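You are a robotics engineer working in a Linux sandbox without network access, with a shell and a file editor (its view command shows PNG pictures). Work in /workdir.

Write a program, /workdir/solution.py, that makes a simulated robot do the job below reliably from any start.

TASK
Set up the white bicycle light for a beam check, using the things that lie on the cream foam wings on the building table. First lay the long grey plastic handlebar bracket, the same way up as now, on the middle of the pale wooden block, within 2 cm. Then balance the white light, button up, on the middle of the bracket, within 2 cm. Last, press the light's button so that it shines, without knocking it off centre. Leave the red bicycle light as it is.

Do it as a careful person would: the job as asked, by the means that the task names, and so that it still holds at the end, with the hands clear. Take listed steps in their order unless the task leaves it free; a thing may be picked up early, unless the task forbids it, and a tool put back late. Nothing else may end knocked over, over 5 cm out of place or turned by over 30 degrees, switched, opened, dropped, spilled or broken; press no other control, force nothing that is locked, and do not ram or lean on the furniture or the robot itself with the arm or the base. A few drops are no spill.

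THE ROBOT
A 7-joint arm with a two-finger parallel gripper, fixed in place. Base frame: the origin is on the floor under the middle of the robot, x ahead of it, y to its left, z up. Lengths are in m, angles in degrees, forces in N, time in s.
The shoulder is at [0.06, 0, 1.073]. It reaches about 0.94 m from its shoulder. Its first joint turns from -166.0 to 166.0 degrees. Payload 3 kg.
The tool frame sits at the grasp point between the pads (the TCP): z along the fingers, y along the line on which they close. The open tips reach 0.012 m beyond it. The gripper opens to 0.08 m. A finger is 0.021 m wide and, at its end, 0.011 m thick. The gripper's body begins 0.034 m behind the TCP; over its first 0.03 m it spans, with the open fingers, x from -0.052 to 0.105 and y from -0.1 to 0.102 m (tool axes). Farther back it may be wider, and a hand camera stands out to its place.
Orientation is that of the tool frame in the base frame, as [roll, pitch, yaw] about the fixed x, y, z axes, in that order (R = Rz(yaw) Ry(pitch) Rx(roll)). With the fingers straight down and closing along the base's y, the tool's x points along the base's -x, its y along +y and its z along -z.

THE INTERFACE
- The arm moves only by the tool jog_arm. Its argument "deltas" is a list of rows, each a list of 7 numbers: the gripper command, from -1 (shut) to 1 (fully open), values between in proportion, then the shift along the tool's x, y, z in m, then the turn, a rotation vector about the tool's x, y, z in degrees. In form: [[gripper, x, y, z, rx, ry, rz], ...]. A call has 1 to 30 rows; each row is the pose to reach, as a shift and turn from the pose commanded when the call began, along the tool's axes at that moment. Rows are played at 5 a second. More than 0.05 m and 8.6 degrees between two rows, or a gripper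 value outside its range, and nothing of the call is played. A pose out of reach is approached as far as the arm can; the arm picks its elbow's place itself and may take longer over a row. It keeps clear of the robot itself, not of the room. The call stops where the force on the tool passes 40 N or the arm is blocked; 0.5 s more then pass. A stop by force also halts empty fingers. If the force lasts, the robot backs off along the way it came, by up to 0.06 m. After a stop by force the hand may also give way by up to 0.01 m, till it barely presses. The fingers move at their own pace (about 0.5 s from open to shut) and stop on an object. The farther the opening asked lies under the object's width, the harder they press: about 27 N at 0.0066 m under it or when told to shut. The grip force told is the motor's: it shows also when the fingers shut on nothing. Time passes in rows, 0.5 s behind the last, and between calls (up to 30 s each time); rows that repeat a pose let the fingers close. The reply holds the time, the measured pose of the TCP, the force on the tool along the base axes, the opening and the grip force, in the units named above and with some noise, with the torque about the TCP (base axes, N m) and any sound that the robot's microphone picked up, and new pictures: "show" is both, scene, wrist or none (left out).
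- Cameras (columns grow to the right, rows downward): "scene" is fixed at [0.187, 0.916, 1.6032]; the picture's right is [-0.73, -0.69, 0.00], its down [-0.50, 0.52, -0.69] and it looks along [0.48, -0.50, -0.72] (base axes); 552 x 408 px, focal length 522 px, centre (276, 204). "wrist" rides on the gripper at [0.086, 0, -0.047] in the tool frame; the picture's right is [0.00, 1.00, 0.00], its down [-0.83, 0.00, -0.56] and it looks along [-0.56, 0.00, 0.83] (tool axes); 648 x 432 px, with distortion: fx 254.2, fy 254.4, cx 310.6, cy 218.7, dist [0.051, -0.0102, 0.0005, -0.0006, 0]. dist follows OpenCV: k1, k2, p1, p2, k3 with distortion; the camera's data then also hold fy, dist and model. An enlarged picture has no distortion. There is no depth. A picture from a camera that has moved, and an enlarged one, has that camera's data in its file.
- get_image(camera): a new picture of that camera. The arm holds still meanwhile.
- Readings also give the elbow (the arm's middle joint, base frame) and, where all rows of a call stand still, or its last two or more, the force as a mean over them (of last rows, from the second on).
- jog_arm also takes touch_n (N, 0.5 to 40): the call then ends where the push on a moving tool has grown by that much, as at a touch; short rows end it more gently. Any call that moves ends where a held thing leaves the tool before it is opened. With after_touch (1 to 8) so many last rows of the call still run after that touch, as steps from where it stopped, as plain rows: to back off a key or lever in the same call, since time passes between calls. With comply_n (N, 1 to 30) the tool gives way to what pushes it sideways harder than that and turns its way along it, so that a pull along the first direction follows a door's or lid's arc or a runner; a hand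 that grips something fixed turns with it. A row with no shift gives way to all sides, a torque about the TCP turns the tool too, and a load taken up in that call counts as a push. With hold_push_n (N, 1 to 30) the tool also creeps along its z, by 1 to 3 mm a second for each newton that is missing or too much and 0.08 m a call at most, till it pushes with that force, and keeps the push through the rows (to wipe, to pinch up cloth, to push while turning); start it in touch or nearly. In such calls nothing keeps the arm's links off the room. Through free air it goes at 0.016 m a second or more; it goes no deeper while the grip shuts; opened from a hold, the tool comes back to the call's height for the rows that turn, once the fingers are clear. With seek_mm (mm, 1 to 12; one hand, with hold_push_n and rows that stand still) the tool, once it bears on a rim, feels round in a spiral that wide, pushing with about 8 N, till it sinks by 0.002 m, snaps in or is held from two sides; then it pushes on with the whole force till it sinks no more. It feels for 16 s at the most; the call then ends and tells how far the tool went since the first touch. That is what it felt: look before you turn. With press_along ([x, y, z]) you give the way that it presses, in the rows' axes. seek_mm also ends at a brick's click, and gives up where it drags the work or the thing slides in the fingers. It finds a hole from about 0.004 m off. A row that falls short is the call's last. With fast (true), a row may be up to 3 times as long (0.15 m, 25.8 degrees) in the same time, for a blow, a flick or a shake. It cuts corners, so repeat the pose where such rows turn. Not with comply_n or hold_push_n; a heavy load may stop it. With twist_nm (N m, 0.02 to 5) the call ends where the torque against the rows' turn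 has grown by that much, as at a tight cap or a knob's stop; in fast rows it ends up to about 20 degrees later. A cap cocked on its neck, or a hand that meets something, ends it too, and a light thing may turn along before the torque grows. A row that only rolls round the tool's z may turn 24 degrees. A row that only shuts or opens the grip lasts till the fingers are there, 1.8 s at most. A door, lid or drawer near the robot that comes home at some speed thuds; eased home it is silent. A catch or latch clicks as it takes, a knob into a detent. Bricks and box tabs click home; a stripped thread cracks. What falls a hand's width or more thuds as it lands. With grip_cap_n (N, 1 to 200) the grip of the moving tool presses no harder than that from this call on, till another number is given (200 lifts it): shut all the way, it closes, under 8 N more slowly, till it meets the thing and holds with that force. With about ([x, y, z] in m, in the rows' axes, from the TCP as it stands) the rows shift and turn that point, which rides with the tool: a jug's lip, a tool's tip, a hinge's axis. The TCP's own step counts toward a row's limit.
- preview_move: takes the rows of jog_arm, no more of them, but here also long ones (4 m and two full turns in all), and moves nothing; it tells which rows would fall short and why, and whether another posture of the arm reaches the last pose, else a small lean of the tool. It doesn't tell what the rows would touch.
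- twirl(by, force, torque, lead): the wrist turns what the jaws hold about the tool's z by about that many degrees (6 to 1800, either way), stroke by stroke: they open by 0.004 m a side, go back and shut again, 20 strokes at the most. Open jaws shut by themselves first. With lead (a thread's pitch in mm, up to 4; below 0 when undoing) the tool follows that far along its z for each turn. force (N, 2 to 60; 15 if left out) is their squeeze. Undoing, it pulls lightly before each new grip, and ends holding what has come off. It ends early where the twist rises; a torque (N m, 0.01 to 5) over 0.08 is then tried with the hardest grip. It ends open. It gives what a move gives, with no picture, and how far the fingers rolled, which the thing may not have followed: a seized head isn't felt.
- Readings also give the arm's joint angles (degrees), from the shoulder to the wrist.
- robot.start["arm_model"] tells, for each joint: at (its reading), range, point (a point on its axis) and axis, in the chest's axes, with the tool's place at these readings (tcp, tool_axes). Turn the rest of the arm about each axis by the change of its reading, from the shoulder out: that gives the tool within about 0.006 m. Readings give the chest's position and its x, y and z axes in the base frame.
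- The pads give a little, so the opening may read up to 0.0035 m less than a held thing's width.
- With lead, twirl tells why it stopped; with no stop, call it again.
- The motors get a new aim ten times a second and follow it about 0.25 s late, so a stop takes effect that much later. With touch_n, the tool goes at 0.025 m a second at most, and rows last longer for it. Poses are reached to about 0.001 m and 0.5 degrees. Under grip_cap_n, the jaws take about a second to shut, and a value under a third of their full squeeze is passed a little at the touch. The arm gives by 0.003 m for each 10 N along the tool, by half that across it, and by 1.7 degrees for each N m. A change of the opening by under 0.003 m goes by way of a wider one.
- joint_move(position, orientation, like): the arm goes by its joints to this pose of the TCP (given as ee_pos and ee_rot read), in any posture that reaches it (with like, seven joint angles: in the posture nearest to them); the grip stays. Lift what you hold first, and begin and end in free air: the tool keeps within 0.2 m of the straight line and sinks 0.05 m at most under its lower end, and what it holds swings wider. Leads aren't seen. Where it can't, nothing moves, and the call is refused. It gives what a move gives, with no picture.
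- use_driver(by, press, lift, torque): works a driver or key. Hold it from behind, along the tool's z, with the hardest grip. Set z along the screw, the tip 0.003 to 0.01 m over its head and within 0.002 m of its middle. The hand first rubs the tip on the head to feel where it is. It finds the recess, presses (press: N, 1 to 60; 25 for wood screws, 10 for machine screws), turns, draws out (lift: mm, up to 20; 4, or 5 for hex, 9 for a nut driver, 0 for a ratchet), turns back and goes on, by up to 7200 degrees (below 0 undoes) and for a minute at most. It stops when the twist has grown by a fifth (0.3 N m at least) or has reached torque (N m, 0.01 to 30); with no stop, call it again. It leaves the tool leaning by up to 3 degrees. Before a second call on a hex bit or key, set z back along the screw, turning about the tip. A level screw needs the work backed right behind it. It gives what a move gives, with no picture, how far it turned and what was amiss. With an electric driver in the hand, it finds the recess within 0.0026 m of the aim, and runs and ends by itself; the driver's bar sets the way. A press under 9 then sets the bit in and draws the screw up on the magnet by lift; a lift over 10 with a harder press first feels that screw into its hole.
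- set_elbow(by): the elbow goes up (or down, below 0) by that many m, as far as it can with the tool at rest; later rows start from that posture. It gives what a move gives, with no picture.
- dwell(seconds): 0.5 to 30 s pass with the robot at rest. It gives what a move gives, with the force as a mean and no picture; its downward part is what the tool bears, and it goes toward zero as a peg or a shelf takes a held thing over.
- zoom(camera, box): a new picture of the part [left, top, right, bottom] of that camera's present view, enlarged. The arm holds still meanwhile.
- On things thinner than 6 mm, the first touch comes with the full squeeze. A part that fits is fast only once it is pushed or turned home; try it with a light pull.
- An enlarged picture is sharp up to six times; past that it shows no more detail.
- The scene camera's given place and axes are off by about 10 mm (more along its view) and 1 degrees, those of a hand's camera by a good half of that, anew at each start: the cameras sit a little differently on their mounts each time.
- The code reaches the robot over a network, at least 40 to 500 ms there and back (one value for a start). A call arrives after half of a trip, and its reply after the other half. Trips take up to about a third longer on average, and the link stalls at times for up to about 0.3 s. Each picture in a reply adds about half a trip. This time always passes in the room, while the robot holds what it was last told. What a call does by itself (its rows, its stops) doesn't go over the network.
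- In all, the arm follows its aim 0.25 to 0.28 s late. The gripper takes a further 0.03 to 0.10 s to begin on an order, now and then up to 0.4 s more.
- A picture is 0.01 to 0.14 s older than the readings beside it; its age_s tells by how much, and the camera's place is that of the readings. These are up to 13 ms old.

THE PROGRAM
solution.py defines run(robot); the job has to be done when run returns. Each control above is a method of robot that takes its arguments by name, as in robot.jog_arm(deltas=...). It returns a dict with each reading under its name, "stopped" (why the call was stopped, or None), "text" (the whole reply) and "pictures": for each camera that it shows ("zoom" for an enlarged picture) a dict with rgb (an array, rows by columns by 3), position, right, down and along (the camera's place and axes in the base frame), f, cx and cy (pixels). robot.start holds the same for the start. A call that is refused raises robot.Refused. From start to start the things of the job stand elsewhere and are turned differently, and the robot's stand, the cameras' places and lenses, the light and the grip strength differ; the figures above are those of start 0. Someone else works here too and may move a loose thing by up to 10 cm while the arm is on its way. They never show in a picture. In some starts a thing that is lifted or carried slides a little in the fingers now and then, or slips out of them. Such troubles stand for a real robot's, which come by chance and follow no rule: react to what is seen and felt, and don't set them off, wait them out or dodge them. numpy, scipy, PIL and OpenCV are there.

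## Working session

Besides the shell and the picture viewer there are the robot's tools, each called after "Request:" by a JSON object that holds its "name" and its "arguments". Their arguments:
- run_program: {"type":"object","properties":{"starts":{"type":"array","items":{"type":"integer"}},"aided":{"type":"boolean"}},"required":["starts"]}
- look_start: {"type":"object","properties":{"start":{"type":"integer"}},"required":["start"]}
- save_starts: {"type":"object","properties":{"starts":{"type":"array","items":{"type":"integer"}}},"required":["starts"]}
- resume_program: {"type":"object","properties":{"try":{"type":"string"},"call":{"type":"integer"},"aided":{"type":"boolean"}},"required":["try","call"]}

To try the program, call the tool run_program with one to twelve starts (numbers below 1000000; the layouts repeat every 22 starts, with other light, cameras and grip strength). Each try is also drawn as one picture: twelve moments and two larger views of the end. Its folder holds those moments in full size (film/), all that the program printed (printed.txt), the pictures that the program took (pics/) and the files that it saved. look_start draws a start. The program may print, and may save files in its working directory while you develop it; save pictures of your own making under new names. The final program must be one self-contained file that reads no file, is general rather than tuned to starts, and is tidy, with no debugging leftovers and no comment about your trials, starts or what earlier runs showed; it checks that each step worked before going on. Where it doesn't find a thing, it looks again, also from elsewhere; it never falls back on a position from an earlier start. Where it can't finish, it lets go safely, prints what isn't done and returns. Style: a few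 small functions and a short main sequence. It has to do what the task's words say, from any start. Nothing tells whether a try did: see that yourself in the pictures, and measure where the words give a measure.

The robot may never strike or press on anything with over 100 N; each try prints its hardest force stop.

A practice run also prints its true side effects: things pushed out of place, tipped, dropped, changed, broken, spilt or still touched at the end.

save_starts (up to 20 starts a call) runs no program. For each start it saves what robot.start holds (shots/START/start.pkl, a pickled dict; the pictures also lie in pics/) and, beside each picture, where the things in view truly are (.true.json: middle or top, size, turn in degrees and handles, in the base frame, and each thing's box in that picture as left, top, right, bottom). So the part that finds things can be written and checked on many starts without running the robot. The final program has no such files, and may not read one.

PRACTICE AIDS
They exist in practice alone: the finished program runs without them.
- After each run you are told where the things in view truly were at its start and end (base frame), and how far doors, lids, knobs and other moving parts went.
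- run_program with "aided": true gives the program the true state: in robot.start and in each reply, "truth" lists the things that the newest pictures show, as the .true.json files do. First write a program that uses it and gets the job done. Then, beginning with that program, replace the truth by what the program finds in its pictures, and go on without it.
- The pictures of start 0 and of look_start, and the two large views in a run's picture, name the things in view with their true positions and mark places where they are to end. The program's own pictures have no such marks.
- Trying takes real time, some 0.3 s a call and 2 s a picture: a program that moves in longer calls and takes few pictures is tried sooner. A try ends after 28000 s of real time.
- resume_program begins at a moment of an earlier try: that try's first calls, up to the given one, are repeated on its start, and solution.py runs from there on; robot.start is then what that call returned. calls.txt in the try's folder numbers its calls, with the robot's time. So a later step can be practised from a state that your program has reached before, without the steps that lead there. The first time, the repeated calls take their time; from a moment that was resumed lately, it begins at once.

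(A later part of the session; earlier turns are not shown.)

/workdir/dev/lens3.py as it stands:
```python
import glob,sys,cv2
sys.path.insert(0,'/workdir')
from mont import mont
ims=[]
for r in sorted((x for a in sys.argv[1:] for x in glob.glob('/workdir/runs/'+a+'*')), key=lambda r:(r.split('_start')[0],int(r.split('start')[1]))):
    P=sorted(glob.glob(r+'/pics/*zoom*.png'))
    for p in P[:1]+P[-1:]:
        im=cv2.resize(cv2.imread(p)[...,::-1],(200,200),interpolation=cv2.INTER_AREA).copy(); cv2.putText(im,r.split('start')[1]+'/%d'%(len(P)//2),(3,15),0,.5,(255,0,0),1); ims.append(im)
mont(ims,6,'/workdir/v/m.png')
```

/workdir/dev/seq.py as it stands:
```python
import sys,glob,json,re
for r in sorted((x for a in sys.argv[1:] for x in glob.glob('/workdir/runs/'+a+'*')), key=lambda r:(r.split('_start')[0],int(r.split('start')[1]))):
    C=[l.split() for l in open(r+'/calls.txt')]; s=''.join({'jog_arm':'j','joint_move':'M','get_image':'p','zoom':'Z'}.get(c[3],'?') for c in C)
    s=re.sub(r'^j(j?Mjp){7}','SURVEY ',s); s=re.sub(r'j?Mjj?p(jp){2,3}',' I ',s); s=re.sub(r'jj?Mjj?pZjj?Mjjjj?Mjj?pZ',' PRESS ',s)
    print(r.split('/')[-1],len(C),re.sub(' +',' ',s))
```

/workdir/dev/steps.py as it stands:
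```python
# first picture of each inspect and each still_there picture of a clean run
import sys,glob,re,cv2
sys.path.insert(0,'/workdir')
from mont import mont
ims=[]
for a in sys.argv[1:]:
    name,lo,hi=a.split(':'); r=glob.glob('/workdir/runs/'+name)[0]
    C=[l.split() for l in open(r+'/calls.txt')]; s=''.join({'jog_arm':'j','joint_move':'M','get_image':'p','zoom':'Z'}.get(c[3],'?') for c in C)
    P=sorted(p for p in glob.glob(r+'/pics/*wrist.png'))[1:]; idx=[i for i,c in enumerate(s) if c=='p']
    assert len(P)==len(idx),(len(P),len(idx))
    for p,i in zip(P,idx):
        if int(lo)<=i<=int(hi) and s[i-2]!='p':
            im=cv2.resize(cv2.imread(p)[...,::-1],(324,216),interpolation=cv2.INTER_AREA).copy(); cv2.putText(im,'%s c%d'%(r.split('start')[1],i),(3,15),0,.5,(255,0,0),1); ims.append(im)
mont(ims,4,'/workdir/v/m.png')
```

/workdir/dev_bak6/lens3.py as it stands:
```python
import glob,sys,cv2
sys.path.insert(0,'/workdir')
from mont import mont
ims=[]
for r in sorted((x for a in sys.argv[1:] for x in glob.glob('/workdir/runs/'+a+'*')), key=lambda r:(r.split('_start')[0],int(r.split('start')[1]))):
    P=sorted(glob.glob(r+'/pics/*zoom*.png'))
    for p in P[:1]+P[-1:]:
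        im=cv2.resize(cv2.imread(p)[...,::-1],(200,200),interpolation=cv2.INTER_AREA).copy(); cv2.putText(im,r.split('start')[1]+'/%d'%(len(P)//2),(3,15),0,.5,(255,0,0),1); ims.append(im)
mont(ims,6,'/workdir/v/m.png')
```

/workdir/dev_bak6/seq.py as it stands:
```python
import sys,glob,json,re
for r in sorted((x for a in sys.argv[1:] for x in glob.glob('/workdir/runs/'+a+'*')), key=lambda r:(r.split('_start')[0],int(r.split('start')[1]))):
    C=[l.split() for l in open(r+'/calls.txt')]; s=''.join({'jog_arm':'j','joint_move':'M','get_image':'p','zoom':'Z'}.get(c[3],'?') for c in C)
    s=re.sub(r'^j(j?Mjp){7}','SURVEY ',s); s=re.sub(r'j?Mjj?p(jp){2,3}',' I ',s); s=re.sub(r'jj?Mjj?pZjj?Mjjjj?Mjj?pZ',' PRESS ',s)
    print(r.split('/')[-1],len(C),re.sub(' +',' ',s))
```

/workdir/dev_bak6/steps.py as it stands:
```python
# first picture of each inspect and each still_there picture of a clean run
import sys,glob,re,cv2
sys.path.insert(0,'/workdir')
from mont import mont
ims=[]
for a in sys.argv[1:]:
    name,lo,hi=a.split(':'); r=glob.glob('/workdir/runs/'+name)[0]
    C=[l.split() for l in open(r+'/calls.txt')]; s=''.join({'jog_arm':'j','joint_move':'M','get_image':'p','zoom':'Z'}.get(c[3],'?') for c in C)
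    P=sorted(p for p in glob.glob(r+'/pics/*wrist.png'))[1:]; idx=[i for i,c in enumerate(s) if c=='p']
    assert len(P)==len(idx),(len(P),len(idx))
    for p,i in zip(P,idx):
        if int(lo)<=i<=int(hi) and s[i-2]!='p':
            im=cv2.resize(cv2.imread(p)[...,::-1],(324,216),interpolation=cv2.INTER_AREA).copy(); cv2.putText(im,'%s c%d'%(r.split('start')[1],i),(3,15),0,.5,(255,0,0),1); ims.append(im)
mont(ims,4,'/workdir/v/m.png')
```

Request:
{"name": "run_program", "arguments": {"starts": [86,87,88,89,90,91,92,93,94,95]}}

```text
start 86: the program ran to its end; ended at 286 s after 153 calls; force stops 0; side effects: none; picture: runs/049_start86/film.png
truly, at the start (base frame, m): handlebar bracket middle [0.434, 0.659, 0.902], turned -90.0 degrees; spruce block middle [0.675, 0.404, 0.9], turned -5.0 degrees; white bicycle light middle [0.552, 0.494, 0.895], turned -125.0 degrees; white light button middle [0.55, 0.492, 0.905], slid to -0.0 (shut 0.0, open 0.001); silver battery pack marked 7 middle [0.06, 0.488, 0.903], turned -88.0 degrees; silver battery pack marked 2 middle [0.062, 0.608, 0.91], turned -85.0 degrees; striped battery pack middle [-0.103, 0.509, 0.902], turned -90.0 degrees; balance lead middle [0.15, 0.482, 0.914], turned to -0.0 degrees (shut -80.0, open 80.0); black battery lead middle [0.139, 0.471, 0.906], turned to -0.2 degrees (shut -70.0, open 70.0); red battery lead middle [0.141, 0.475, 0.899], turned to -0.2 degrees (shut -70.0, open 70.0); balance lead middle [0.144, 0.617, 0.927], turned to -0.0 degrees (shut -80.0, open 80.0); red battery lead middle [0.138, 0.614, 0.915], turned to -0.1 degrees (shut -70.0, open 70.0); striped battery pack middle [-0.118, 0.622, 0.91], turned -87.0 degrees; silver battery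 pack marked 5 middle [0.022, 0.336, 0.91], turned -92.0 degrees; red battery lead middle [0.105, 0.339, 0.922], turned to -0.3 degrees (shut -70.0, open 70.0); red battery lead middle [0.146, 0.641, 0.915], turned to -0.0 degrees (shut -80.0, open 80.0)
truly, at the end (base frame, m): handlebar bracket middle [0.675, 0.406, 0.92], turned 29.0 degrees; spruce block middle [0.675, 0.404, 0.9], turned -5.0 degrees; white bicycle light middle [0.676, 0.405, 0.938], turned -152.0 degrees; white light button middle [0.674, 0.404, 0.948], slid to -0.0 (shut 0.0, open 0.001); rubber strap middle [0.626, 0.382, 0.933], turned to 7.2 degrees (shut -85.0, open 85.0); foam wing middle [0.289, 0.432, 0.884], turned -90.0 degrees; white battery pack middle [0.344, 0.49, 0.904], turned -88.0 degrees; blue battery pack middle [0.293, 0.329, 0.915], turned -96.0 degrees; red light button middle [0.675, 0.651, 0.91], slid to -0.0 (shut 0.0, open 0.001); red bicycle light middle [0.672, 0.65, 0.9], turned 0.0 degrees; rubber strap middle [0.727, 0.631, 0.896], turned to 0.2 degrees (shut -85.0, open 85.0); fibreboard building board middle [0.373, 0.555, 0.874], turned -90.0 degrees; blue battery pack middle [0.303, 0.607, 0.914], turned -94.0 degrees; balance lead middle [0.227, 0.485, 0.9], turned to -1.6 degrees (shut -80.0, open 80.0); red battery lead middle [0.214, 0.345, 0.9], turned to -0.6 degrees (shut -70.0, open 70.0); balance lead middle [0.202, 0.324, 0.911], turned to -0.5 degrees (shut -80.0, open 80.0)
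truly, parts that move: white light button slides from 0 (shut) to 1 (open) mm: -0 at the start, -0 to -0 on the way, -0 at the end; balance lead turns from -80 (shut) to 80 (open) degrees: -0 at the start, -0 to -0 on the way, -0 at the end; black battery lead turns from -70 (shut) to 70 (open) degrees: -0.2 at the start, -0.2 to -0.2 on the way, -0.2 at the end; red battery lead turns from -70 (shut) to 70 (open) degrees: -0.2 at the start, -0.2 to -0.2 on the way, -0.2 at the end; balance lead turns from -80 (shut) to 80 (open) degrees: -0 at the start, -0 to -0 on the way, -0 at the end; red battery lead turns from -70 (shut) to 70 (open) degrees: -0.1 at the start, -0.1 to -0.1 on the way, -0.1 at the end; red battery lead turns from -70 (shut) to 70 (open) degrees: -0.3 at the start, -0.3 to -0.3 on the way, -0.3 at the end; red battery lead turns from -80 (shut) to 80 (open) degrees: -0 at the start, -0 to -0 on the way, -0 at the end

start 87: the program ran to its end; ended at 242 s after 121 calls; force stops 0; side effects: none; picture: runs/049_start87/film.png
truly, at the start (base frame, m): handlebar bracket middle [0.511, 0.749, 0.9], turned -90.0 degrees; spruce block middle [0.759, 0.523, 0.897], turned -6.0 degrees; white bicycle light middle [0.454, 0.463, 0.898], turned 75.0 degrees; white light button middle [0.454, 0.467, 0.908], slid to -0.0 (shut 0.0, open 0.001); blue battery pack middle [0.343, 0.379, 0.915], turned -96.0 degrees; balance lead middle [0.252, 0.374, 0.911], turned to -0.1 degrees (shut -80.0, open 80.0); black battery lead middle [0.267, 0.381, 0.898], turned to -0.3 degrees (shut -70.0, open 70.0)
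truly, at the end (base frame, m): handlebar bracket middle [0.758, 0.527, 0.916], turned -147.0 degrees; spruce block middle [0.759, 0.523, 0.897], turned -6.0 degrees; white bicycle light middle [0.762, 0.528, 0.935], turned -148.0 degrees; white light button middle [0.759, 0.527, 0.945], slid to -0.0 (shut 0.0, open 0.001); rubber strap middle [0.714, 0.503, 0.933], turned to -3.9 degrees (shut -85.0, open 85.0); foam wing middle [0.339, 0.482, 0.884], turned -90.0 degrees; white battery pack middle [0.394, 0.54, 0.904], turned -88.0 degrees; red light button middle [0.725, 0.701, 0.91], slid to -0.0 (shut 0.0, open 0.001); red bicycle light middle [0.722, 0.7, 0.9], turned 0.0 degrees; blue battery pack middle [0.343, 0.379, 0.915], turned -96.0 degrees; rubber strap middle [0.777, 0.681, 0.896], turned to 0.2 degrees (shut -85.0, open 85.0); fibreboard building board middle [0.422, 0.605, 0.874], turned -90.0 degrees; blue battery pack middle [0.353, 0.657, 0.914], turned -94.0 degrees; balance lead middle [0.277, 0.535, 0.899], turned to -1.7 degrees (shut -80.0, open 80.0); foam wing middle [0.335, 0.738, 0.883], turned -90.0 degrees
truly, parts that move: white light button slides from 0 (shut) to 1 (open) mm: -0 at the start, -0 to -0 on the way, -0 at the end; balance lead turns from -80 (shut) to 80 (open) degrees: -0.1 at the start, -1.7 to -0 on the way, -1.7 at the end; black battery lead turns from -70 (shut) to 70 (open) degrees: -0.3 at the start, -0.5 to -0.3 on the way, -0.5 at the end; balance lead turns from -80 (shut) to 80 (open) degrees: -0.9 at the start, -0.9 to -0.9 on the way, -0.9 at the end; balance lead turns from -80 (shut) to 80 (open) degrees: -0.1 at the start, -0.1 to -0.1 on the way, -0.1 at the end; red battery lead turns from -70 (shut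) to 70 (open) degrees: -0.5 at the start, -1 to -0.5 on the way, -1 at the end; rubber strap turns from -85 (shut) to 85 (open) degrees: 0.2 at the start, 0.1 to 0.2 on the way, 0.1 at the end; red battery lead turns from -80 (shut) to 80 (open) degrees: -0 at the start, -0 to -0 on the way, -0 at the end

start 88: the program ran to its end; ended at 569 s after 320 calls; force stops 0; side effects: rib blank was pushed out of place; picture: runs/049_start88/film.png
truly, at the start (base frame, m): handlebar bracket middle [0.54, 0.775, 0.896], turned -90.0 degrees; spruce block middle [0.689, 0.386, 0.901], turned 4.0 degrees; white bicycle light middle [0.496, 0.5, 0.894], turned -121.0 degrees; white light button middle [0.495, 0.498, 0.904], slid to -0.0 (shut 0.0, open 0.001); blue battery pack middle [0.293, 0.329, 0.915], turned -96.0 degrees
truly, at the end (base frame, m): handlebar bracket middle [0.712, 0.309, 0.924], turned -159.0 degrees; spruce block middle [0.71, 0.311, 0.904], turned 12.0 degrees; white bicycle light middle [0.71, 0.305, 0.942], turned -158.0 degrees; white light button middle [0.707, 0.303, 0.952], slid to -0.0 (shut 0.0, open 0.001); rubber strap middle [0.658, 0.289, 0.937], turned to -5.3 degrees (shut -85.0, open 85.0); foam wing middle [0.289, 0.432, 0.884], turned -90.0 degrees; blue battery pack middle [0.293, 0.33, 0.915], turned -96.0 degrees; white battery pack middle [0.344, 0.49, 0.904], turned -88.0 degrees; red light button middle [0.675, 0.65, 0.91], slid to -0.0 (shut 0.0, open 0.001); rubber strap middle [0.727, 0.631, 0.896], turned to 0.2 degrees (shut -85.0, open 85.0); red bicycle light middle [0.672, 0.65, 0.9], turned 0.0 degrees; black battery lead middle [0.217, 0.332, 0.898], turned to -1.4 degrees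 (shut -70.0, open 70.0); red battery lead middle [0.214, 0.345, 0.9], turned to -0.6 degrees (shut -70.0, open 70.0); balance lead middle [0.202, 0.324, 0.91], turned to -1.1 degrees (shut -80.0, open 80.0); fibreboard building board middle [0.373, 0.555, 0.874], turned -90.0 degrees
truly, parts that move: white light button slides from 0 (shut) to 1 (open) mm: -0 at the start, -0 to -0 on the way, -0 at the end; balance lead turns from -80 (shut) to 80 (open) degrees: -0 at the start, -0.3 to -0 on the way, -0.3 at the end; balance lead turns from -80 (shut) to 80 (open) degrees: -0 at the start, -0.3 to -0 on the way, -0.3 at the end; black battery lead turns from -70 (shut) to 70 (open) degrees: -0.2 at the start, -0.5 to -0.2 on the way, -0.5 at the end; red battery lead turns from -70 (shut) to 70 (open) degrees: -0.1 at the start, -0.3 to -0.1 on the way, -0.3 at the end; red battery lead turns from -80 (shut) to 80 (open) degrees: -0 at the start, -0 to -0 on the way, -0 at the end; black battery lead turns from -80 (shut) to 80 (open) degrees: 0 at the start, 0 to 0 on the way, 0 at the end; red battery lead turns from -80 (shut) to 80 (open) degrees: 0 at the start, 0 to 0 on the way, 0 at the end

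start 89: the program ran to its end; ended at 374 s after 220 calls; force stops 0; side effects: none; picture: runs/049_start89/film.png
truly, at the start (base frame, m): handlebar bracket middle [0.499, 0.735, 0.898], turned -90.0 degrees; spruce block middle [0.703, 0.38, 0.901], turned -177.0 degrees; white bicycle light middle [0.539, 0.315, 0.903], turned -156.0 degrees; white light button middle [0.536, 0.314, 0.913], slid to -0.0 (shut 0.0, open 0.001); rubber strap middle [0.488, 0.297, 0.895], turned to 4.2 degrees (shut -85.0, open 85.0); blue battery pack middle [0.293, 0.329, 0.915], turned -96.0 degrees; foam wing middle [0.289, 0.432, 0.884], turned -90.0 degrees; balance lead middle [0.202, 0.324, 0.911], turned to -0.1 degrees (shut -80.0, open 80.0); black battery lead middle [0.217, 0.331, 0.898], turned to -0.3 degrees (shut -70.0, open 70.0); red battery lead middle [0.214, 0.345, 0.9], turned to -0.5 degrees (shut -70.0, open 70.0)
truly, at the end (base frame, m): handlebar bracket middle [0.705, 0.382, 0.921], turned -154.0 degrees; spruce block middle [0.703, 0.38, 0.901], turned -177.0 degrees; white bicycle light middle [0.708, 0.386, 0.939], turned -151.0 degrees; white light button middle [0.706, 0.385, 0.949], slid to -0.0 (shut 0.0, open 0.001); rubber strap middle [0.659, 0.363, 0.937], turned to -4.0 degrees (shut -85.0, open 85.0); foam wing middle [0.289, 0.432, 0.884], turned -90.0 degrees; red light button middle [0.675, 0.651, 0.91], slid to -0.0 (shut 0.0, open 0.001); white battery pack middle [0.344, 0.49, 0.904], turned -88.0 degrees; red bicycle light middle [0.672, 0.65, 0.9], turned 0.0 degrees; rubber strap middle [0.727, 0.631, 0.896], turned to 0.2 degrees (shut -85.0, open 85.0); blue battery pack middle [0.293, 0.329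, 0.915], turned -96.0 degrees; fibreboard building board middle [0.373, 0.555, 0.874], turned -90.0 degrees; black battery lead middle [0.263, 0.479, 0.892], turned to -0.5 degrees (shut -70.0, open 70.0); blue battery pack middle [0.303, 0.607, 0.914], turned -94.0 degrees; black battery lead middle [0.217, 0.331, 0.898], turned to -0.9 degrees (shut -70.0, open 70.0); red battery lead middle [0.214, 0.345, 0.9], turned to -0.6 degrees (shut -70.0, open 70.0)
truly, parts that move: white light button slides from 0 (shut) to 1 (open) mm: -0 at the start, -0 to -0 on the way, -0 at the end; rubber strap turns from -85 (shut) to 85 (open) degrees: 4.2 at the start, 0.2 to 4.2 on the way, 4 at the end; balance lead turns from -80 (shut) to 80 (open) degrees: -0.1 at the start, -1 to -0.1 on the way, -0.3 at the end; black battery lead turns from -70 (shut) to 70 (open) degrees: -0.3 at the start, -0.5 to -0.3 on the way, -0.5 at the end; red battery lead turns from -70 (shut) to 70 (open) degrees: -0.5 at the start, -0.8 to -0.2 on the way, -0.6 at the end; black battery lead turns from -70 (shut) to 70 (open) degrees: -0.4 at the start, -0.5 to -0.4 on the way, -0.5 at the end; balance lead turns from -80 (shut) to 80 (open) degrees: -1 at the start, -1.1 to -1 on the way, -1.1 at the end; black battery lead turns from -80 (shut) to 80 (open) degrees: 0 at the start, 0 to 0 on the way, 0 at the end

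start 90: the program ran to its end; ended at 263 s after 149 calls; force stops 0; side effects: none; picture: runs/049_start90/film.png
truly, at the start (base frame, m): handlebar bracket middle [0.454, 0.7, 0.902], turned -90.0 degrees; spruce block middle [0.779, 0.436, 0.901], turned -176.0 degrees; white bicycle light middle [0.451, 0.473, 0.898], turned -146.0 degrees; white light button middle [0.448, 0.472, 0.908], slid to -0.0 (shut 0.0, open 0.001); red battery lead middle [0.105, 0.389, 0.922], turned to -0.3 degrees (shut -70.0, open 70.0); red battery lead middle [0.149, 0.414, 0.925], turned to -0.0 degrees (shut -80.0, open 80.0); black battery lead middle [0.109, 0.38, 0.915], turned to -0.2 degrees (shut -70.0, open 70.0); black battery lead middle [0.133, 0.407, 0.913], turned to -0.0 degrees (shut -80.0, open 80.0); balance lead middle [0.119, 0.381, 0.905], turned to -0.1 degrees (shut -80.0, open 80.0); silver battery pack marked 5 middle [0.022, 0.386, 0.91], turned -92.0 degrees; balance lead middle [0.202, 0.374, 0.911], turned to -0.1 degrees (shut -80.0, open 80.0); black battery lead middle [0.179, 0.416, 0.902], turned to 0.0 degrees (shut -80.0, open 80.0); red battery lead middle [0.169, 0.438, 0.894], turned to 0.0 degrees (shut -80.0, open 80.0); black battery lead middle [0.172, 0.489, 0.903], turned to 0.0 degrees (shut -80.0, open 80.0); balance lead middle [0.15, 0.532, 0.914], turned to -0.0 degrees (shut -80.0, open 80.0); black battery lead middle [0.139, 0.521, 0.906], turned to -0.2 degrees (shut -70.0, open 70.0)
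truly, at the end (base frame, m): handlebar bracket middle [0.774, 0.437, 0.921], turned -153.0 degrees; spruce block middle [0.779, 0.436, 0.901], turned -176.0 degrees; white bicycle light middle [0.773, 0.438, 0.94], turned -153.0 degrees; white light button middle [0.77, 0.437, 0.949], slid to -0.0 (shut 0.0, open 0.001); rubber strap middle [0.722, 0.416, 0.938], turned to -3.2 degrees (shut -85.0, open 85.0); rubber strap middle [0.727, 0.681, 0.896], turned to 0.2 degrees (shut -85.0, open 85.0); red light button middle [0.675, 0.7, 0.91], slid to -0.0 (shut 0.0, open 0.001); red bicycle light middle [0.672, 0.7, 0.9], turned 0.0 degrees; foam wing middle [0.289, 0.482, 0.884], turned -90.0 degrees; white battery pack middle [0.344, 0.54, 0.904], turned -88.0 degrees; blue battery pack middle [0.293, 0.379, 0.915], turned -96.0 degrees; fibreboard building board middle [0.373, 0.605, 0.874], turned -90.0 degrees
truly, parts that move: white light button slides from 0 (shut) to 1 (open) mm: -0 at the start, -0 to -0 on the way, -0 at the end; red battery lead turns from -70 (shut) to 70 (open) degrees: -0.3 at the start, -0.3 to -0.3 on the way, -0.3 at the end; red battery lead turns from -80 (shut) to 80 (open) degrees: -0 at the start, -0 to -0 on the way, -0 at the end; black battery lead turns from -70 (shut) to 70 (open) degrees: -0.2 at the start, -0.2 to -0.2 on the way, -0.2 at the end; black battery lead turns from -80 (shut) to 80 (open) degrees: -0 at the start, -0 to -0 on the way, -0 at the end; balance lead turns from -80 (shut) to 80 (open) degrees: -0.1 at the start, -0.1 to -0.1 on the way, -0.1 at the end; balance lead turns from -80 (shut) to 80 (open) degrees: -0.1 at the start, -0.1 to -0.1 on the way, -0.1 at the end; black battery lead turns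 from -80 (shut) to 80 (open) degrees: 0 at the start, 0 to 0 on the way, 0 at the end

start 91: the program ran to its end; ended at 310 s after 172 calls; force stops 0; side effects: none; picture: runs/049_start91/film.png
truly, at the start (base frame, m): handlebar bracket middle [0.963, 0.132, 0.896], turned -135.0 degrees; spruce block middle [0.743, -0.162, 0.9], turned -45.0 degrees; white bicycle light middle [0.775, -0.066, 0.894], turned 86.0 degrees; white light button middle [0.776, -0.063, 0.904], slid to -0.0 (shut 0.0, open 0.001); blue battery pack middle [0.44, 0.026, 0.915], turned -141.0 degrees; foam wing middle [0.51, 0.101, 0.884], turned -135.0 degrees; white battery pack middle [0.589, 0.103, 0.904], turned -133.0 degrees; rubber strap middle [0.783, -0.012, 0.887], turned to -0.4 degrees (shut -85.0, open 85.0); black battery lead middle [0.524, 0.153, 0.892], turned to -0.4 degrees (shut -70.0, open 70.0); red battery lead middle [0.525, 0.159, 0.893], turned to -0.6 degrees (shut -70.0, open 70.0); balance lead middle [0.503, 0.183, 0.9], turned to -1.0 degrees (shut -80.0, open 80.0); fibreboard building board middle [0.656, 0.129, 0.874], turned -135.0 degrees
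truly, at the end (base frame, m): handlebar bracket middle [0.743, -0.162, 0.92], turned -18.0 degrees; spruce block middle [0.743, -0.162, 0.9], turned -45.0 degrees; white bicycle light middle [0.744, -0.164, 0.937], turned 159.0 degrees; white light button middle [0.742, -0.163, 0.947], slid to -0.0 (shut 0.0, open 0.001); rubber strap middle [0.695, -0.141, 0.933], turned to 6.1 degrees (shut -85.0, open 85.0); foam wing middle [0.51, 0.101, 0.884], turned -135.0 degrees; white battery pack middle [0.589, 0.103, 0.904], turned -133.0 degrees; blue battery pack middle [0.44, 0.026, 0.915], turned -141.0 degrees; red light button middle [0.937, -0.017, 0.91], slid to -0.0 (shut 0.0, open 0.001); red bicycle light middle [0.935, -0.015, 0.9], turned -45.0 degrees; fibreboard building board middle [0.656, 0.129, 0.874], turned -135.0 degrees; blue battery pack middle [0.644, 0.215, 0.914], turned -139.0 degrees; rubber strap middle [0.96, -0.068, 0.896], turned to 0.2 degrees (shut -85.0, open 85.0); foam wing middle [0.688, 0.285, 0.883], turned -135.0 degrees; balance lead middle [0.572, 0.285, 0.899], turned to -0.8 degrees (shut -80.0, open 80.0)
truly, parts that move: white light button slides from 0 (shut) to 1 (open) mm: -0 at the start, -0 to -0 on the way, -0 at the end; rubber strap turns from -85 (shut) to 85 (open) degrees: -0.4 at the start, -0.4 to -0.3 on the way, -0.3 at the end; black battery lead turns from -70 (shut) to 70 (open) degrees: -0.4 at the start, -0.4 to -0.1 on the way, -0.1 at the end; red battery lead turns from -70 (shut) to 70 (open) degrees: -0.6 at the start, -0.6 to -0.2 on the way, -0.4 at the end; balance lead turns from -80 (shut) to 80 (open) degrees: -1 at the start, -1 to -0.1 on the way, -0.8 at the end; black battery lead turns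 from -70 (shut) to 70 (open) degrees: -0.4 at the start, -0.5 to -0.4 on the way, -0.5 at the end; balance lead turns from -80 (shut) to 80 (open) degrees: -1 at the start, -1.4 to -1 on the way, -1.4 at the end; black battery lead turns from -80 (shut) to 80 (open) degrees: 0 at the start, 0 to 0 on the way, 0 at the end

start 92: the program ran to its end; ended at 279 s after 146 calls; force stops 0; side effects: none; picture: runs/049_start92/film.png
truly, at the start (base frame, m): handlebar bracket middle [0.404, 0.659, 0.902], turned -90.0 degrees; spruce block middle [0.659, 0.398, 0.9], turned -2.0 degrees; white bicycle light middle [0.563, 0.497, 0.895], turned 62.0 degrees; white light button middle [0.564, 0.5, 0.904], slid to -0.0 (shut 0.0, open 0.001); blue battery pack middle [0.293, 0.329, 0.915], turned -96.0 degrees; balance lead middle [0.202, 0.324, 0.911], turned to -0.1 degrees (shut -80.0, open 80.0); black battery lead middle [0.217, 0.331, 0.898], turned to -0.3 degrees (shut -70.0, open 70.0); red battery lead middle [0.214, 0.345, 0.9], turned to -0.5 degrees (shut -70.0, open 70.0); foam wing middle [0.289, 0.432, 0.884], turned -90.0 degrees; black battery lead middle [0.179, 0.366, 0.902], turned to 0.0 degrees (shut -80.0, open 80.0); red battery lead middle [0.169, 0.388, 0.894], turned to 0.0 degrees (shut -80.0, open 80.0); white battery pack middle [0.344, 0.489, 0.904], turned -88.0 degrees; black battery lead middle [0.263, 0.479, 0.892], turned to -0.4 degrees (shut -70.0, open 70.0)
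truly, at the end (base frame, m): handlebar bracket middle [0.658, 0.399, 0.92], turned 28.0 degrees; spruce block middle [0.659, 0.398, 0.9], turned -2.0 degrees; white bicycle light middle [0.659, 0.397, 0.938], turned -155.0 degrees; white light button middle [0.657, 0.397, 0.948], slid to -0.0 (shut 0.0, open 0.001); rubber strap middle [0.609, 0.377, 0.933], turned to 7.1 degrees (shut -85.0, open 85.0); foam wing middle [0.289, 0.432, 0.884], turned -90.0 degrees; white battery pack middle [0.344, 0.49, 0.904], turned -88.0 degrees; blue battery pack middle [0.293, 0.329, 0.915], turned -96.0 degrees; red light button middle [0.675, 0.65, 0.91], slid to -0.0 (shut 0.0, open 0.001); red bicycle light middle [0.672, 0.65, 0.9], turned 0.0 degrees; rubber strap middle [0.727, 0.631, 0.896], turned to 0.2 degrees (shut -85.0, open 85.0); black battery lead middle [0.263, 0.479, 0.892], turned to -0.5 degrees (shut -70.0, open 70.0); fibreboard building board middle [0.373, 0.555, 0.874], turned -90.0 degrees; blue battery pack middle [0.303, 0.607, 0.914], turned -94.0 degrees; black battery lead middle [0.217, 0.331, 0.898], turned to -0.8 degrees (shut -70.0, open 70.0); red battery lead middle [0.214, 0.345, 0.9], turned to -0.6 degrees (shut -70.0, open 70.0)
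truly, parts that move: white light button slides from 0 (shut) to 1 (open) mm: -0 at the start, -0 to -0 on the way, -0 at the end; balance lead turns from -80 (shut) to 80 (open) degrees: -0.1 at the start, -1.6 to -0 on the way, -0.6 at the end; black battery lead turns from -70 (shut) to 70 (open) degrees: -0.3 at the start, -0.8 to -0.3 on the way, -0.8 at the end; red battery lead turns from -70 (shut) to 70 (open) degrees: -0.5 at the start, -0.5 to -0.5 on the way, -0.5 at the end; black battery lead turns from -80 (shut) to 80 (open) degrees: 0 at the start, 0 to 0 on the way, 0 at the end; red battery lead turns from -80 (shut) to 80 (open) degrees: 0 at the start, 0 to 0 on the way, 0 at the end; black battery lead turns from -70 (shut) to 70 (open) degrees: -0.4 at the start, -0.5 to -0.4 on the way, -0.5 at the end; balance lead turns from -80 (shut) to 80 (open) degrees: -0.9 at the start, -0.9 to -0.9 on the way, -0.9 at the end

start 93: the program ran to its end; ended at 342 s after 176 calls; force stops 0; side effects: none; picture: runs/049_start93/film.png
truly, at the start (base frame, m): handlebar bracket middle [0.491, 0.633, 0.903], turned -90.0 degrees; spruce block middle [0.64, 0.41, 0.9], turned 0.0 degrees; white bicycle light middle [0.523, 0.338, 0.902], turned 97.0 degrees; white light button middle [0.522, 0.342, 0.912], slid to -0.0 (shut 0.0, open 0.001); rubber strap middle [0.52, 0.392, 0.894], turned to 0.2 degrees (shut -85.0, open 85.0); blue battery pack middle [0.293, 0.329, 0.915], turned -96.0 degrees; foam wing middle [0.289, 0.432, 0.884], turned -90.0 degrees; white battery pack middle [0.344, 0.49, 0.904], turned -88.0 degrees; balance lead middle [0.202, 0.324, 0.911], turned to -0.1 degrees (shut -80.0, open 80.0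); red battery lead middle [0.214, 0.345, 0.9], turned to -0.5 degrees (shut -70.0, open 70.0); black battery lead middle [0.179, 0.366, 0.902], turned to 0.0 degrees (shut -80.0, open 80.0); red battery lead middle [0.149, 0.364, 0.925], turned to -0.0 degrees (shut -80.0, open 80.0); balance lead middle [0.227, 0.485, 0.9], turned to -0.9 degrees (shut -80.0, open 80.0); red battery lead middle [0.169, 0.388, 0.894], turned to 0.0 degrees (shut -80.0, open 80.0); black battery lead middle [0.208, 0.475, 0.89], turned to 0.0 degrees (shut -80.0, open 80.0); black battery lead middle [0.172, 0.439, 0.903], turned to 0.0 degrees (shut -80.0, open 80.0)
truly, at the end (base frame, m): handlebar bracket middle [0.643, 0.413, 0.919], turned 31.0 degrees; spruce block middle [0.64, 0.41, 0.9], turned 0.0 degrees; white bicycle light middle [0.644, 0.416, 0.937], turned -153.0 degrees; white light button middle [0.641, 0.415, 0.947], slid to -0.0 (shut 0.0, open 0.001); rubber strap middle [0.593, 0.394, 0.932], turned to 6.2 degrees (shut -85.0, open 85.0); foam wing middle [0.289, 0.432, 0.884], turned -90.0 degrees; white battery pack middle [0.344, 0.49, 0.904], turned -88.0 degrees; blue battery pack middle [0.293, 0.329, 0.915], turned -96.0 degrees; red light button middle [0.675, 0.651, 0.91], slid to -0.0 (shut 0.0, open 0.001); red bicycle light middle [0.672, 0.65, 0.9], turned 0.0 degrees; fibreboard building board middle [0.373, 0.555, 0.874], turned -90.0 degrees; rubber strap middle [0.727, 0.631, 0.896], turned to 0.2 degrees (shut -85.0, open 85.0); blue battery pack middle [0.303, 0.607, 0.914], turned -94.0 degrees; balance lead middle [0.227, 0.485, 0.9], turned to -1.6 degrees (shut -80.0, open 80.0); red battery lead middle [0.214, 0.345, 0.9], turned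 to -0.6 degrees (shut -70.0, open 70.0); balance lead middle [0.202, 0.324, 0.91], turned to -0.5 degrees (shut -80.0, open 80.0)
truly, parts that move: white light button slides from 0 (shut) to 1 (open) mm: -0 at the start, -0 to -0 on the way, -0 at the end; rubber strap turns from -85 (shut) to 85 (open) degrees: 0.2 at the start, 0.1 to 0.2 on the way, 0.1 at the end; balance lead turns from -80 (shut) to 80 (open) degrees: -0.1 at the start, -0.5 to -0.1 on the way, -0.5 at the end; red battery lead turns from -70 (shut) to 70 (open) degrees: -0.5 at the start, -0.6 to -0.5 on the way, -0.6 at the end; black battery lead turns from -80 (shut) to 80 (open) degrees: 0 at the start, 0 to 0 on the way, 0 at the end; red battery lead turns from -80 (shut) to 80 (open) degrees: -0 at the start, -0 to -0 on the way, -0 at the end; balance lead turns from -80 (shut) to 80 (open) degrees: -0.9 at the start, -1.6 to -0.9 on the way, -1.6 at the end; red battery lead turns from -80 (shut) to 80 (open) degrees: 0 at the start, 0 to 0 on the way, 0 at the end

start 94: the program ran to its end; ended at 274 s after 143 calls; force stops 0; side effects: none; picture: runs/049_start94/film.png
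truly, at the start (base frame, m): handlebar bracket middle [0.574, 0.675, 0.901], turned -90.0 degrees; spruce block middle [0.693, 0.437, 0.898], turned -158.0 degrees; white bicycle light middle [0.473, 0.515, 0.893], turned -14.0 degrees; white light button middle [0.476, 0.515, 0.903], slid to -0.0 (shut 0.0, open 0.001); blue battery pack middle [0.293, 0.329, 0.915], turned -96.0 degrees; foam wing middle [0.289, 0.432, 0.884], turned -90.0 degrees; rubber strap middle [0.524, 0.497, 0.889], turned to 0.2 degrees (shut -85.0, open 85.0); white battery pack middle [0.344, 0.49, 0.904], turned -88.0 degrees; balance lead middle [0.202, 0.324, 0.911], turned to -0.1 degrees (shut -80.0, open 80.0); red battery lead middle [0.214, 0.345, 0.9], turned to -0.5 degrees (shut -70.0, open 70.0); black battery lead middle [0.179, 0.366, 0.902], turned to 0.0 degrees (shut -80.0, open 80.0); red battery lead middle [0.149, 0.364, 0.925], turned to -0.0 degrees (shut -80.0, open 80.0); balance lead middle [0.227, 0.485, 0.9], turned to -0.9 degrees (shut -80.0, open 80.0); red battery lead middle [0.169, 0.388, 0.894], turned to 0.0 degrees (shut -80.0, open 80.0); black battery lead middle [0.208, 0.475, 0.89], turned to 0.0 degrees (shut -80.0, open 80.0); black battery lead middle [0.172, 0.439, 0.903], turned to 0.0 degrees (shut -80.0, open 80.0)
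truly, at the end (base frame, m): handlebar bracket middle [0.693, 0.438, 0.918], turned -150.0 degrees; spruce block middle [0.693, 0.437, 0.898], turned -158.0 degrees; white bicycle light middle [0.698, 0.441, 0.937], turned -155.0 degrees; white light button middle [0.695, 0.44, 0.946], slid to -0.0 (shut 0.0, open 0.001); rubber strap middle [0.647, 0.422, 0.934], turned to -4.0 degrees (shut -85.0, open 85.0); foam wing middle [0.289, 0.432, 0.884], turned -90.0 degrees; red light button middle [0.675, 0.651, 0.91], slid to -0.0 (shut 0.0, open 0.001); white battery pack middle [0.344, 0.49, 0.904], turned -88.0 degrees; red bicycle light middle [0.672, 0.65, 0.9], turned 0.0 degrees; rubber strap middle [0.727, 0.631, 0.896], turned to 0.2 degrees (shut -85.0, open 85.0); blue battery pack middle [0.293, 0.329, 0.915], turned -96.0 degrees; fibreboard building board middle [0.373, 0.555, 0.874], turned -90.0 degrees; blue battery pack middle [0.303, 0.607, 0.914], turned -94.0 degrees; balance lead middle [0.227, 0.485, 0.899], turned to -1.9 degrees (shut -80.0, open 80.0); foam wing middle [0.285, 0.688, 0.883], turned -90.0 degrees; red battery lead middle [0.214, 0.345, 0.9], turned to -0.6 degrees (shut -70.0, open 70.0)
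truly, parts that move: white light button slides from 0 (shut) to 1 (open) mm: -0 at the start, -0 to -0 on the way, -0 at the end; rubber strap turns from -85 (shut) to 85 (open) degrees: 0.2 at the start, 0.2 to 0.2 on the way, 0.2 at the end; balance lead turns from -80 (shut) to 80 (open) degrees: -0.1 at the start, -0.7 to -0.1 on the way, -0.7 at the end; red battery lead turns from -70 (shut) to 70 (open) degrees: -0.5 at the start, -0.5 to -0.5 on the way, -0.5 at the end; black battery lead turns from -80 (shut) to 80 (open) degrees: 0 at the start, 0 to 0 on the way, 0 at the end; red battery lead turns from -80 (shut) to 80 (open) degrees: -0 at the start, -0 to -0 on the way, -0 at the end; balance lead turns from -80 (shut) to 80 (open) degrees: -0.9 at the start, -1.9 to -0.9 on the way, -1.9 at the end; red battery lead turns from -80 (shut) to 80 (open) degrees: 0 at the start, 0 to 0 on the way, 0 at the end

start 95: the program ran to its end; ended at 310 s after 170 calls; force stops 0; side effects: none; picture: runs/049_start95/film.png
truly, at the start (base frame, m): handlebar bracket middle [0.493, 0.682, 0.9], turned -90.0 degrees; spruce block middle [0.806, 0.468, 0.897], turned 93.0 degrees; white bicycle light middle [0.522, 0.329, 0.903], turned 164.0 degrees; white light button middle [0.519, 0.331, 0.912], slid to -0.0 (shut 0.0, open 0.001); blue battery pack middle [0.393, 0.329, 0.915], turned -96.0 degrees; rubber strap middle [0.471, 0.348, 0.896], turned to 0.2 degrees (shut -85.0, open 85.0); balance lead middle [0.302, 0.324, 0.911], turned to -0.1 degrees (shut -80.0, open 80.0); black battery lead middle [0.317, 0.331, 0.898], turned to -0.3 degrees (shut -70.0, open 70.0); red battery lead middle [0.314, 0.345, 0.9],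 turned to -0.5 degrees (shut -70.0, open 70.0); foam wing middle [0.389, 0.432, 0.884], turned -90.0 degrees; red battery lead middle [0.249, 0.364, 0.925], turned to -0.0 degrees (shut -80.0, open 80.0); black battery lead middle [0.279, 0.366, 0.902], turned to 0.0 degrees (shut -80.0, open 80.0); black battery lead middle [0.233, 0.357, 0.913], turned to -0.0 degrees (shut -80.0, open 80.0); black battery lead middle [0.209, 0.33, 0.915], turned to -0.2 degrees (shut -70.0, open 70.0); balance lead middle [0.218, 0.331, 0.905], turned to -0.1 degrees (shut -80.0, open 80.0); red battery lead middle [0.205, 0.339, 0.922], turned to -0.3 degrees (shut -70.0, open 70.0)
truly, at the end (base frame, m): handlebar bracket middle [0.807, 0.467, 0.917], turned -154.0 degrees; spruce block middle [0.806, 0.468, 0.897], turned 93.0 degrees; white bicycle light middle [0.808, 0.466, 0.936], turned -157.0 degrees; white light button middle [0.805, 0.465, 0.946], slid to -0.0 (shut 0.0, open 0.001); rubber strap middle [0.757, 0.448, 0.932], turned to 0.3 degrees (shut -85.0, open 85.0); foam wing middle [0.389, 0.432, 0.884], turned -90.0 degrees; white battery pack middle [0.444, 0.49, 0.904], turned -88.0 degrees; blue battery pack middle [0.393, 0.329, 0.915], turned -96.0 degrees; red light button middle [0.775, 0.651, 0.91], slid to -0.0 (shut 0.0, open 0.001); red bicycle light middle [0.772, 0.65, 0.9], turned 0.0 degrees; rubber strap middle [0.827, 0.631, 0.896], turned to 0.2 degrees (shut -85.0, open 85.0); fibreboard building board middle [0.472, 0.555, 0.874], turned -90.0 degrees; black battery lead middle [0.363, 0.479, 0.892], turned to -0.5 degrees (shut -70.0, open 70.0); blue battery pack middle [0.403, 0.607, 0.914], turned -94.0 degrees; balance lead middle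 [0.327, 0.485, 0.9], turned to -1.6 degrees (shut -80.0, open 80.0); red battery lead middle [0.314, 0.345, 0.9], turned to -0.6 degrees (shut -70.0, open 70.0)
truly, parts that move: white light button slides from 0 (shut) to 1 (open) mm: -0 at the start, -0 to -0 on the way, -0 at the end; rubber strap turns from -85 (shut) to 85 (open) degrees: 0.2 at the start, 0.1 to 0.2 on the way, 0.1 at the end; balance lead turns from -80 (shut) to 80 (open) degrees: -0.1 at the start, -0.2 to -0.1 on the way, -0.2 at the end; black battery lead turns from -70 (shut) to 70 (open) degrees: -0.3 at the start, -0.8 to -0.3 on the way, -0.8 at the end; red battery lead turns from -70 (shut) to 70 (open) degrees: -0.5 at the start, -0.6 to -0.5 on the way, -0.6 at the end; red battery lead turns from -80 (shut) to 80 (open) degrees: -0 at the start, -0 to -0 on the way, -0 at the end; black battery lead turns from -80 (shut) to 80 (open) degrees: 0 at the start, 0 to 0 on the way, 0 at the end; black battery lead turns from -80 (shut) to 80 (open) degrees: -0 at the start, -0 to -0 on the way, -0 at the end
```

```bash
cd /workdir; cat runs/049_*/printed.txt; python3 dev/seq.py 049; python3 dev/steps.py '049_start88:20:330'; cp v/m.png v/m1.png; python3 dev/lens3.py 049
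```

```text
049_start86 153 SURVEY I I I jMjpjjjjpjjjjj I jMjpjjjjjpjjjjj I PRESS I PRESS I j
049_start87 121 SURVEY I I I jMjpjjjjpjjjjj I jMjpjjjjjpjjjjj I PRESS I j
049_start88 320 SURVEY I I I jMjjjj I jjMjpMjpMjpMjpMjpMjpMjp I jMjpjjjjpjjjjj I jMjpjjjjpjj I I jMjpMjpMpMjpMjpMjpMjp I I I jMjpjjjjpjjjjj I jMjpjjjjjpjjjjj I PRESS I PRESS I PRESS I j
049_start89 220 SURVEY I I I jMjpjjjj I I jMjp I I jMjpjjjjpjjjjj I jMjpjjjjjpjjjjj I PRESS I PRESS I PRESS I j
049_start90 149 SURVEY I I I jMjpjjjjpjjjjj I jMjpjjjj I I jjMjpjjjjjpjjjjj I PRESS I j
049_start91 172 SURVEY I I I jMjjjj I jjMjpMjpjMjpMjpMjpMjpMjp I jMjpjjjjpjjjjjjj I jMjpjjjjjpjjjjj I PRESS I j
049_start92 146 SURVEY I I I jMjp I I jMjpjjjjpjjjjj I jMjpjjjjjpjjjjj I PRESS I j
049_start93 176 SURVEY I I I I jjMjpMjpMjpMjpMjpMjpMjp I I jMjpjjjjpjjjjj I jMjpjjjjjpjjjjj I PRESS I j
049_start94 143 SURVEY I I I jMjpjjjjpjjjjj I jMjpjjjjjjpjjjjj I PRESS I PRESS I j
049_start95 170 SURVEY I I I jMjpjjjjpjjjjj I jMjp I I jjMjpjjjjjpjjjjj I PRESS I PRESS I j
```

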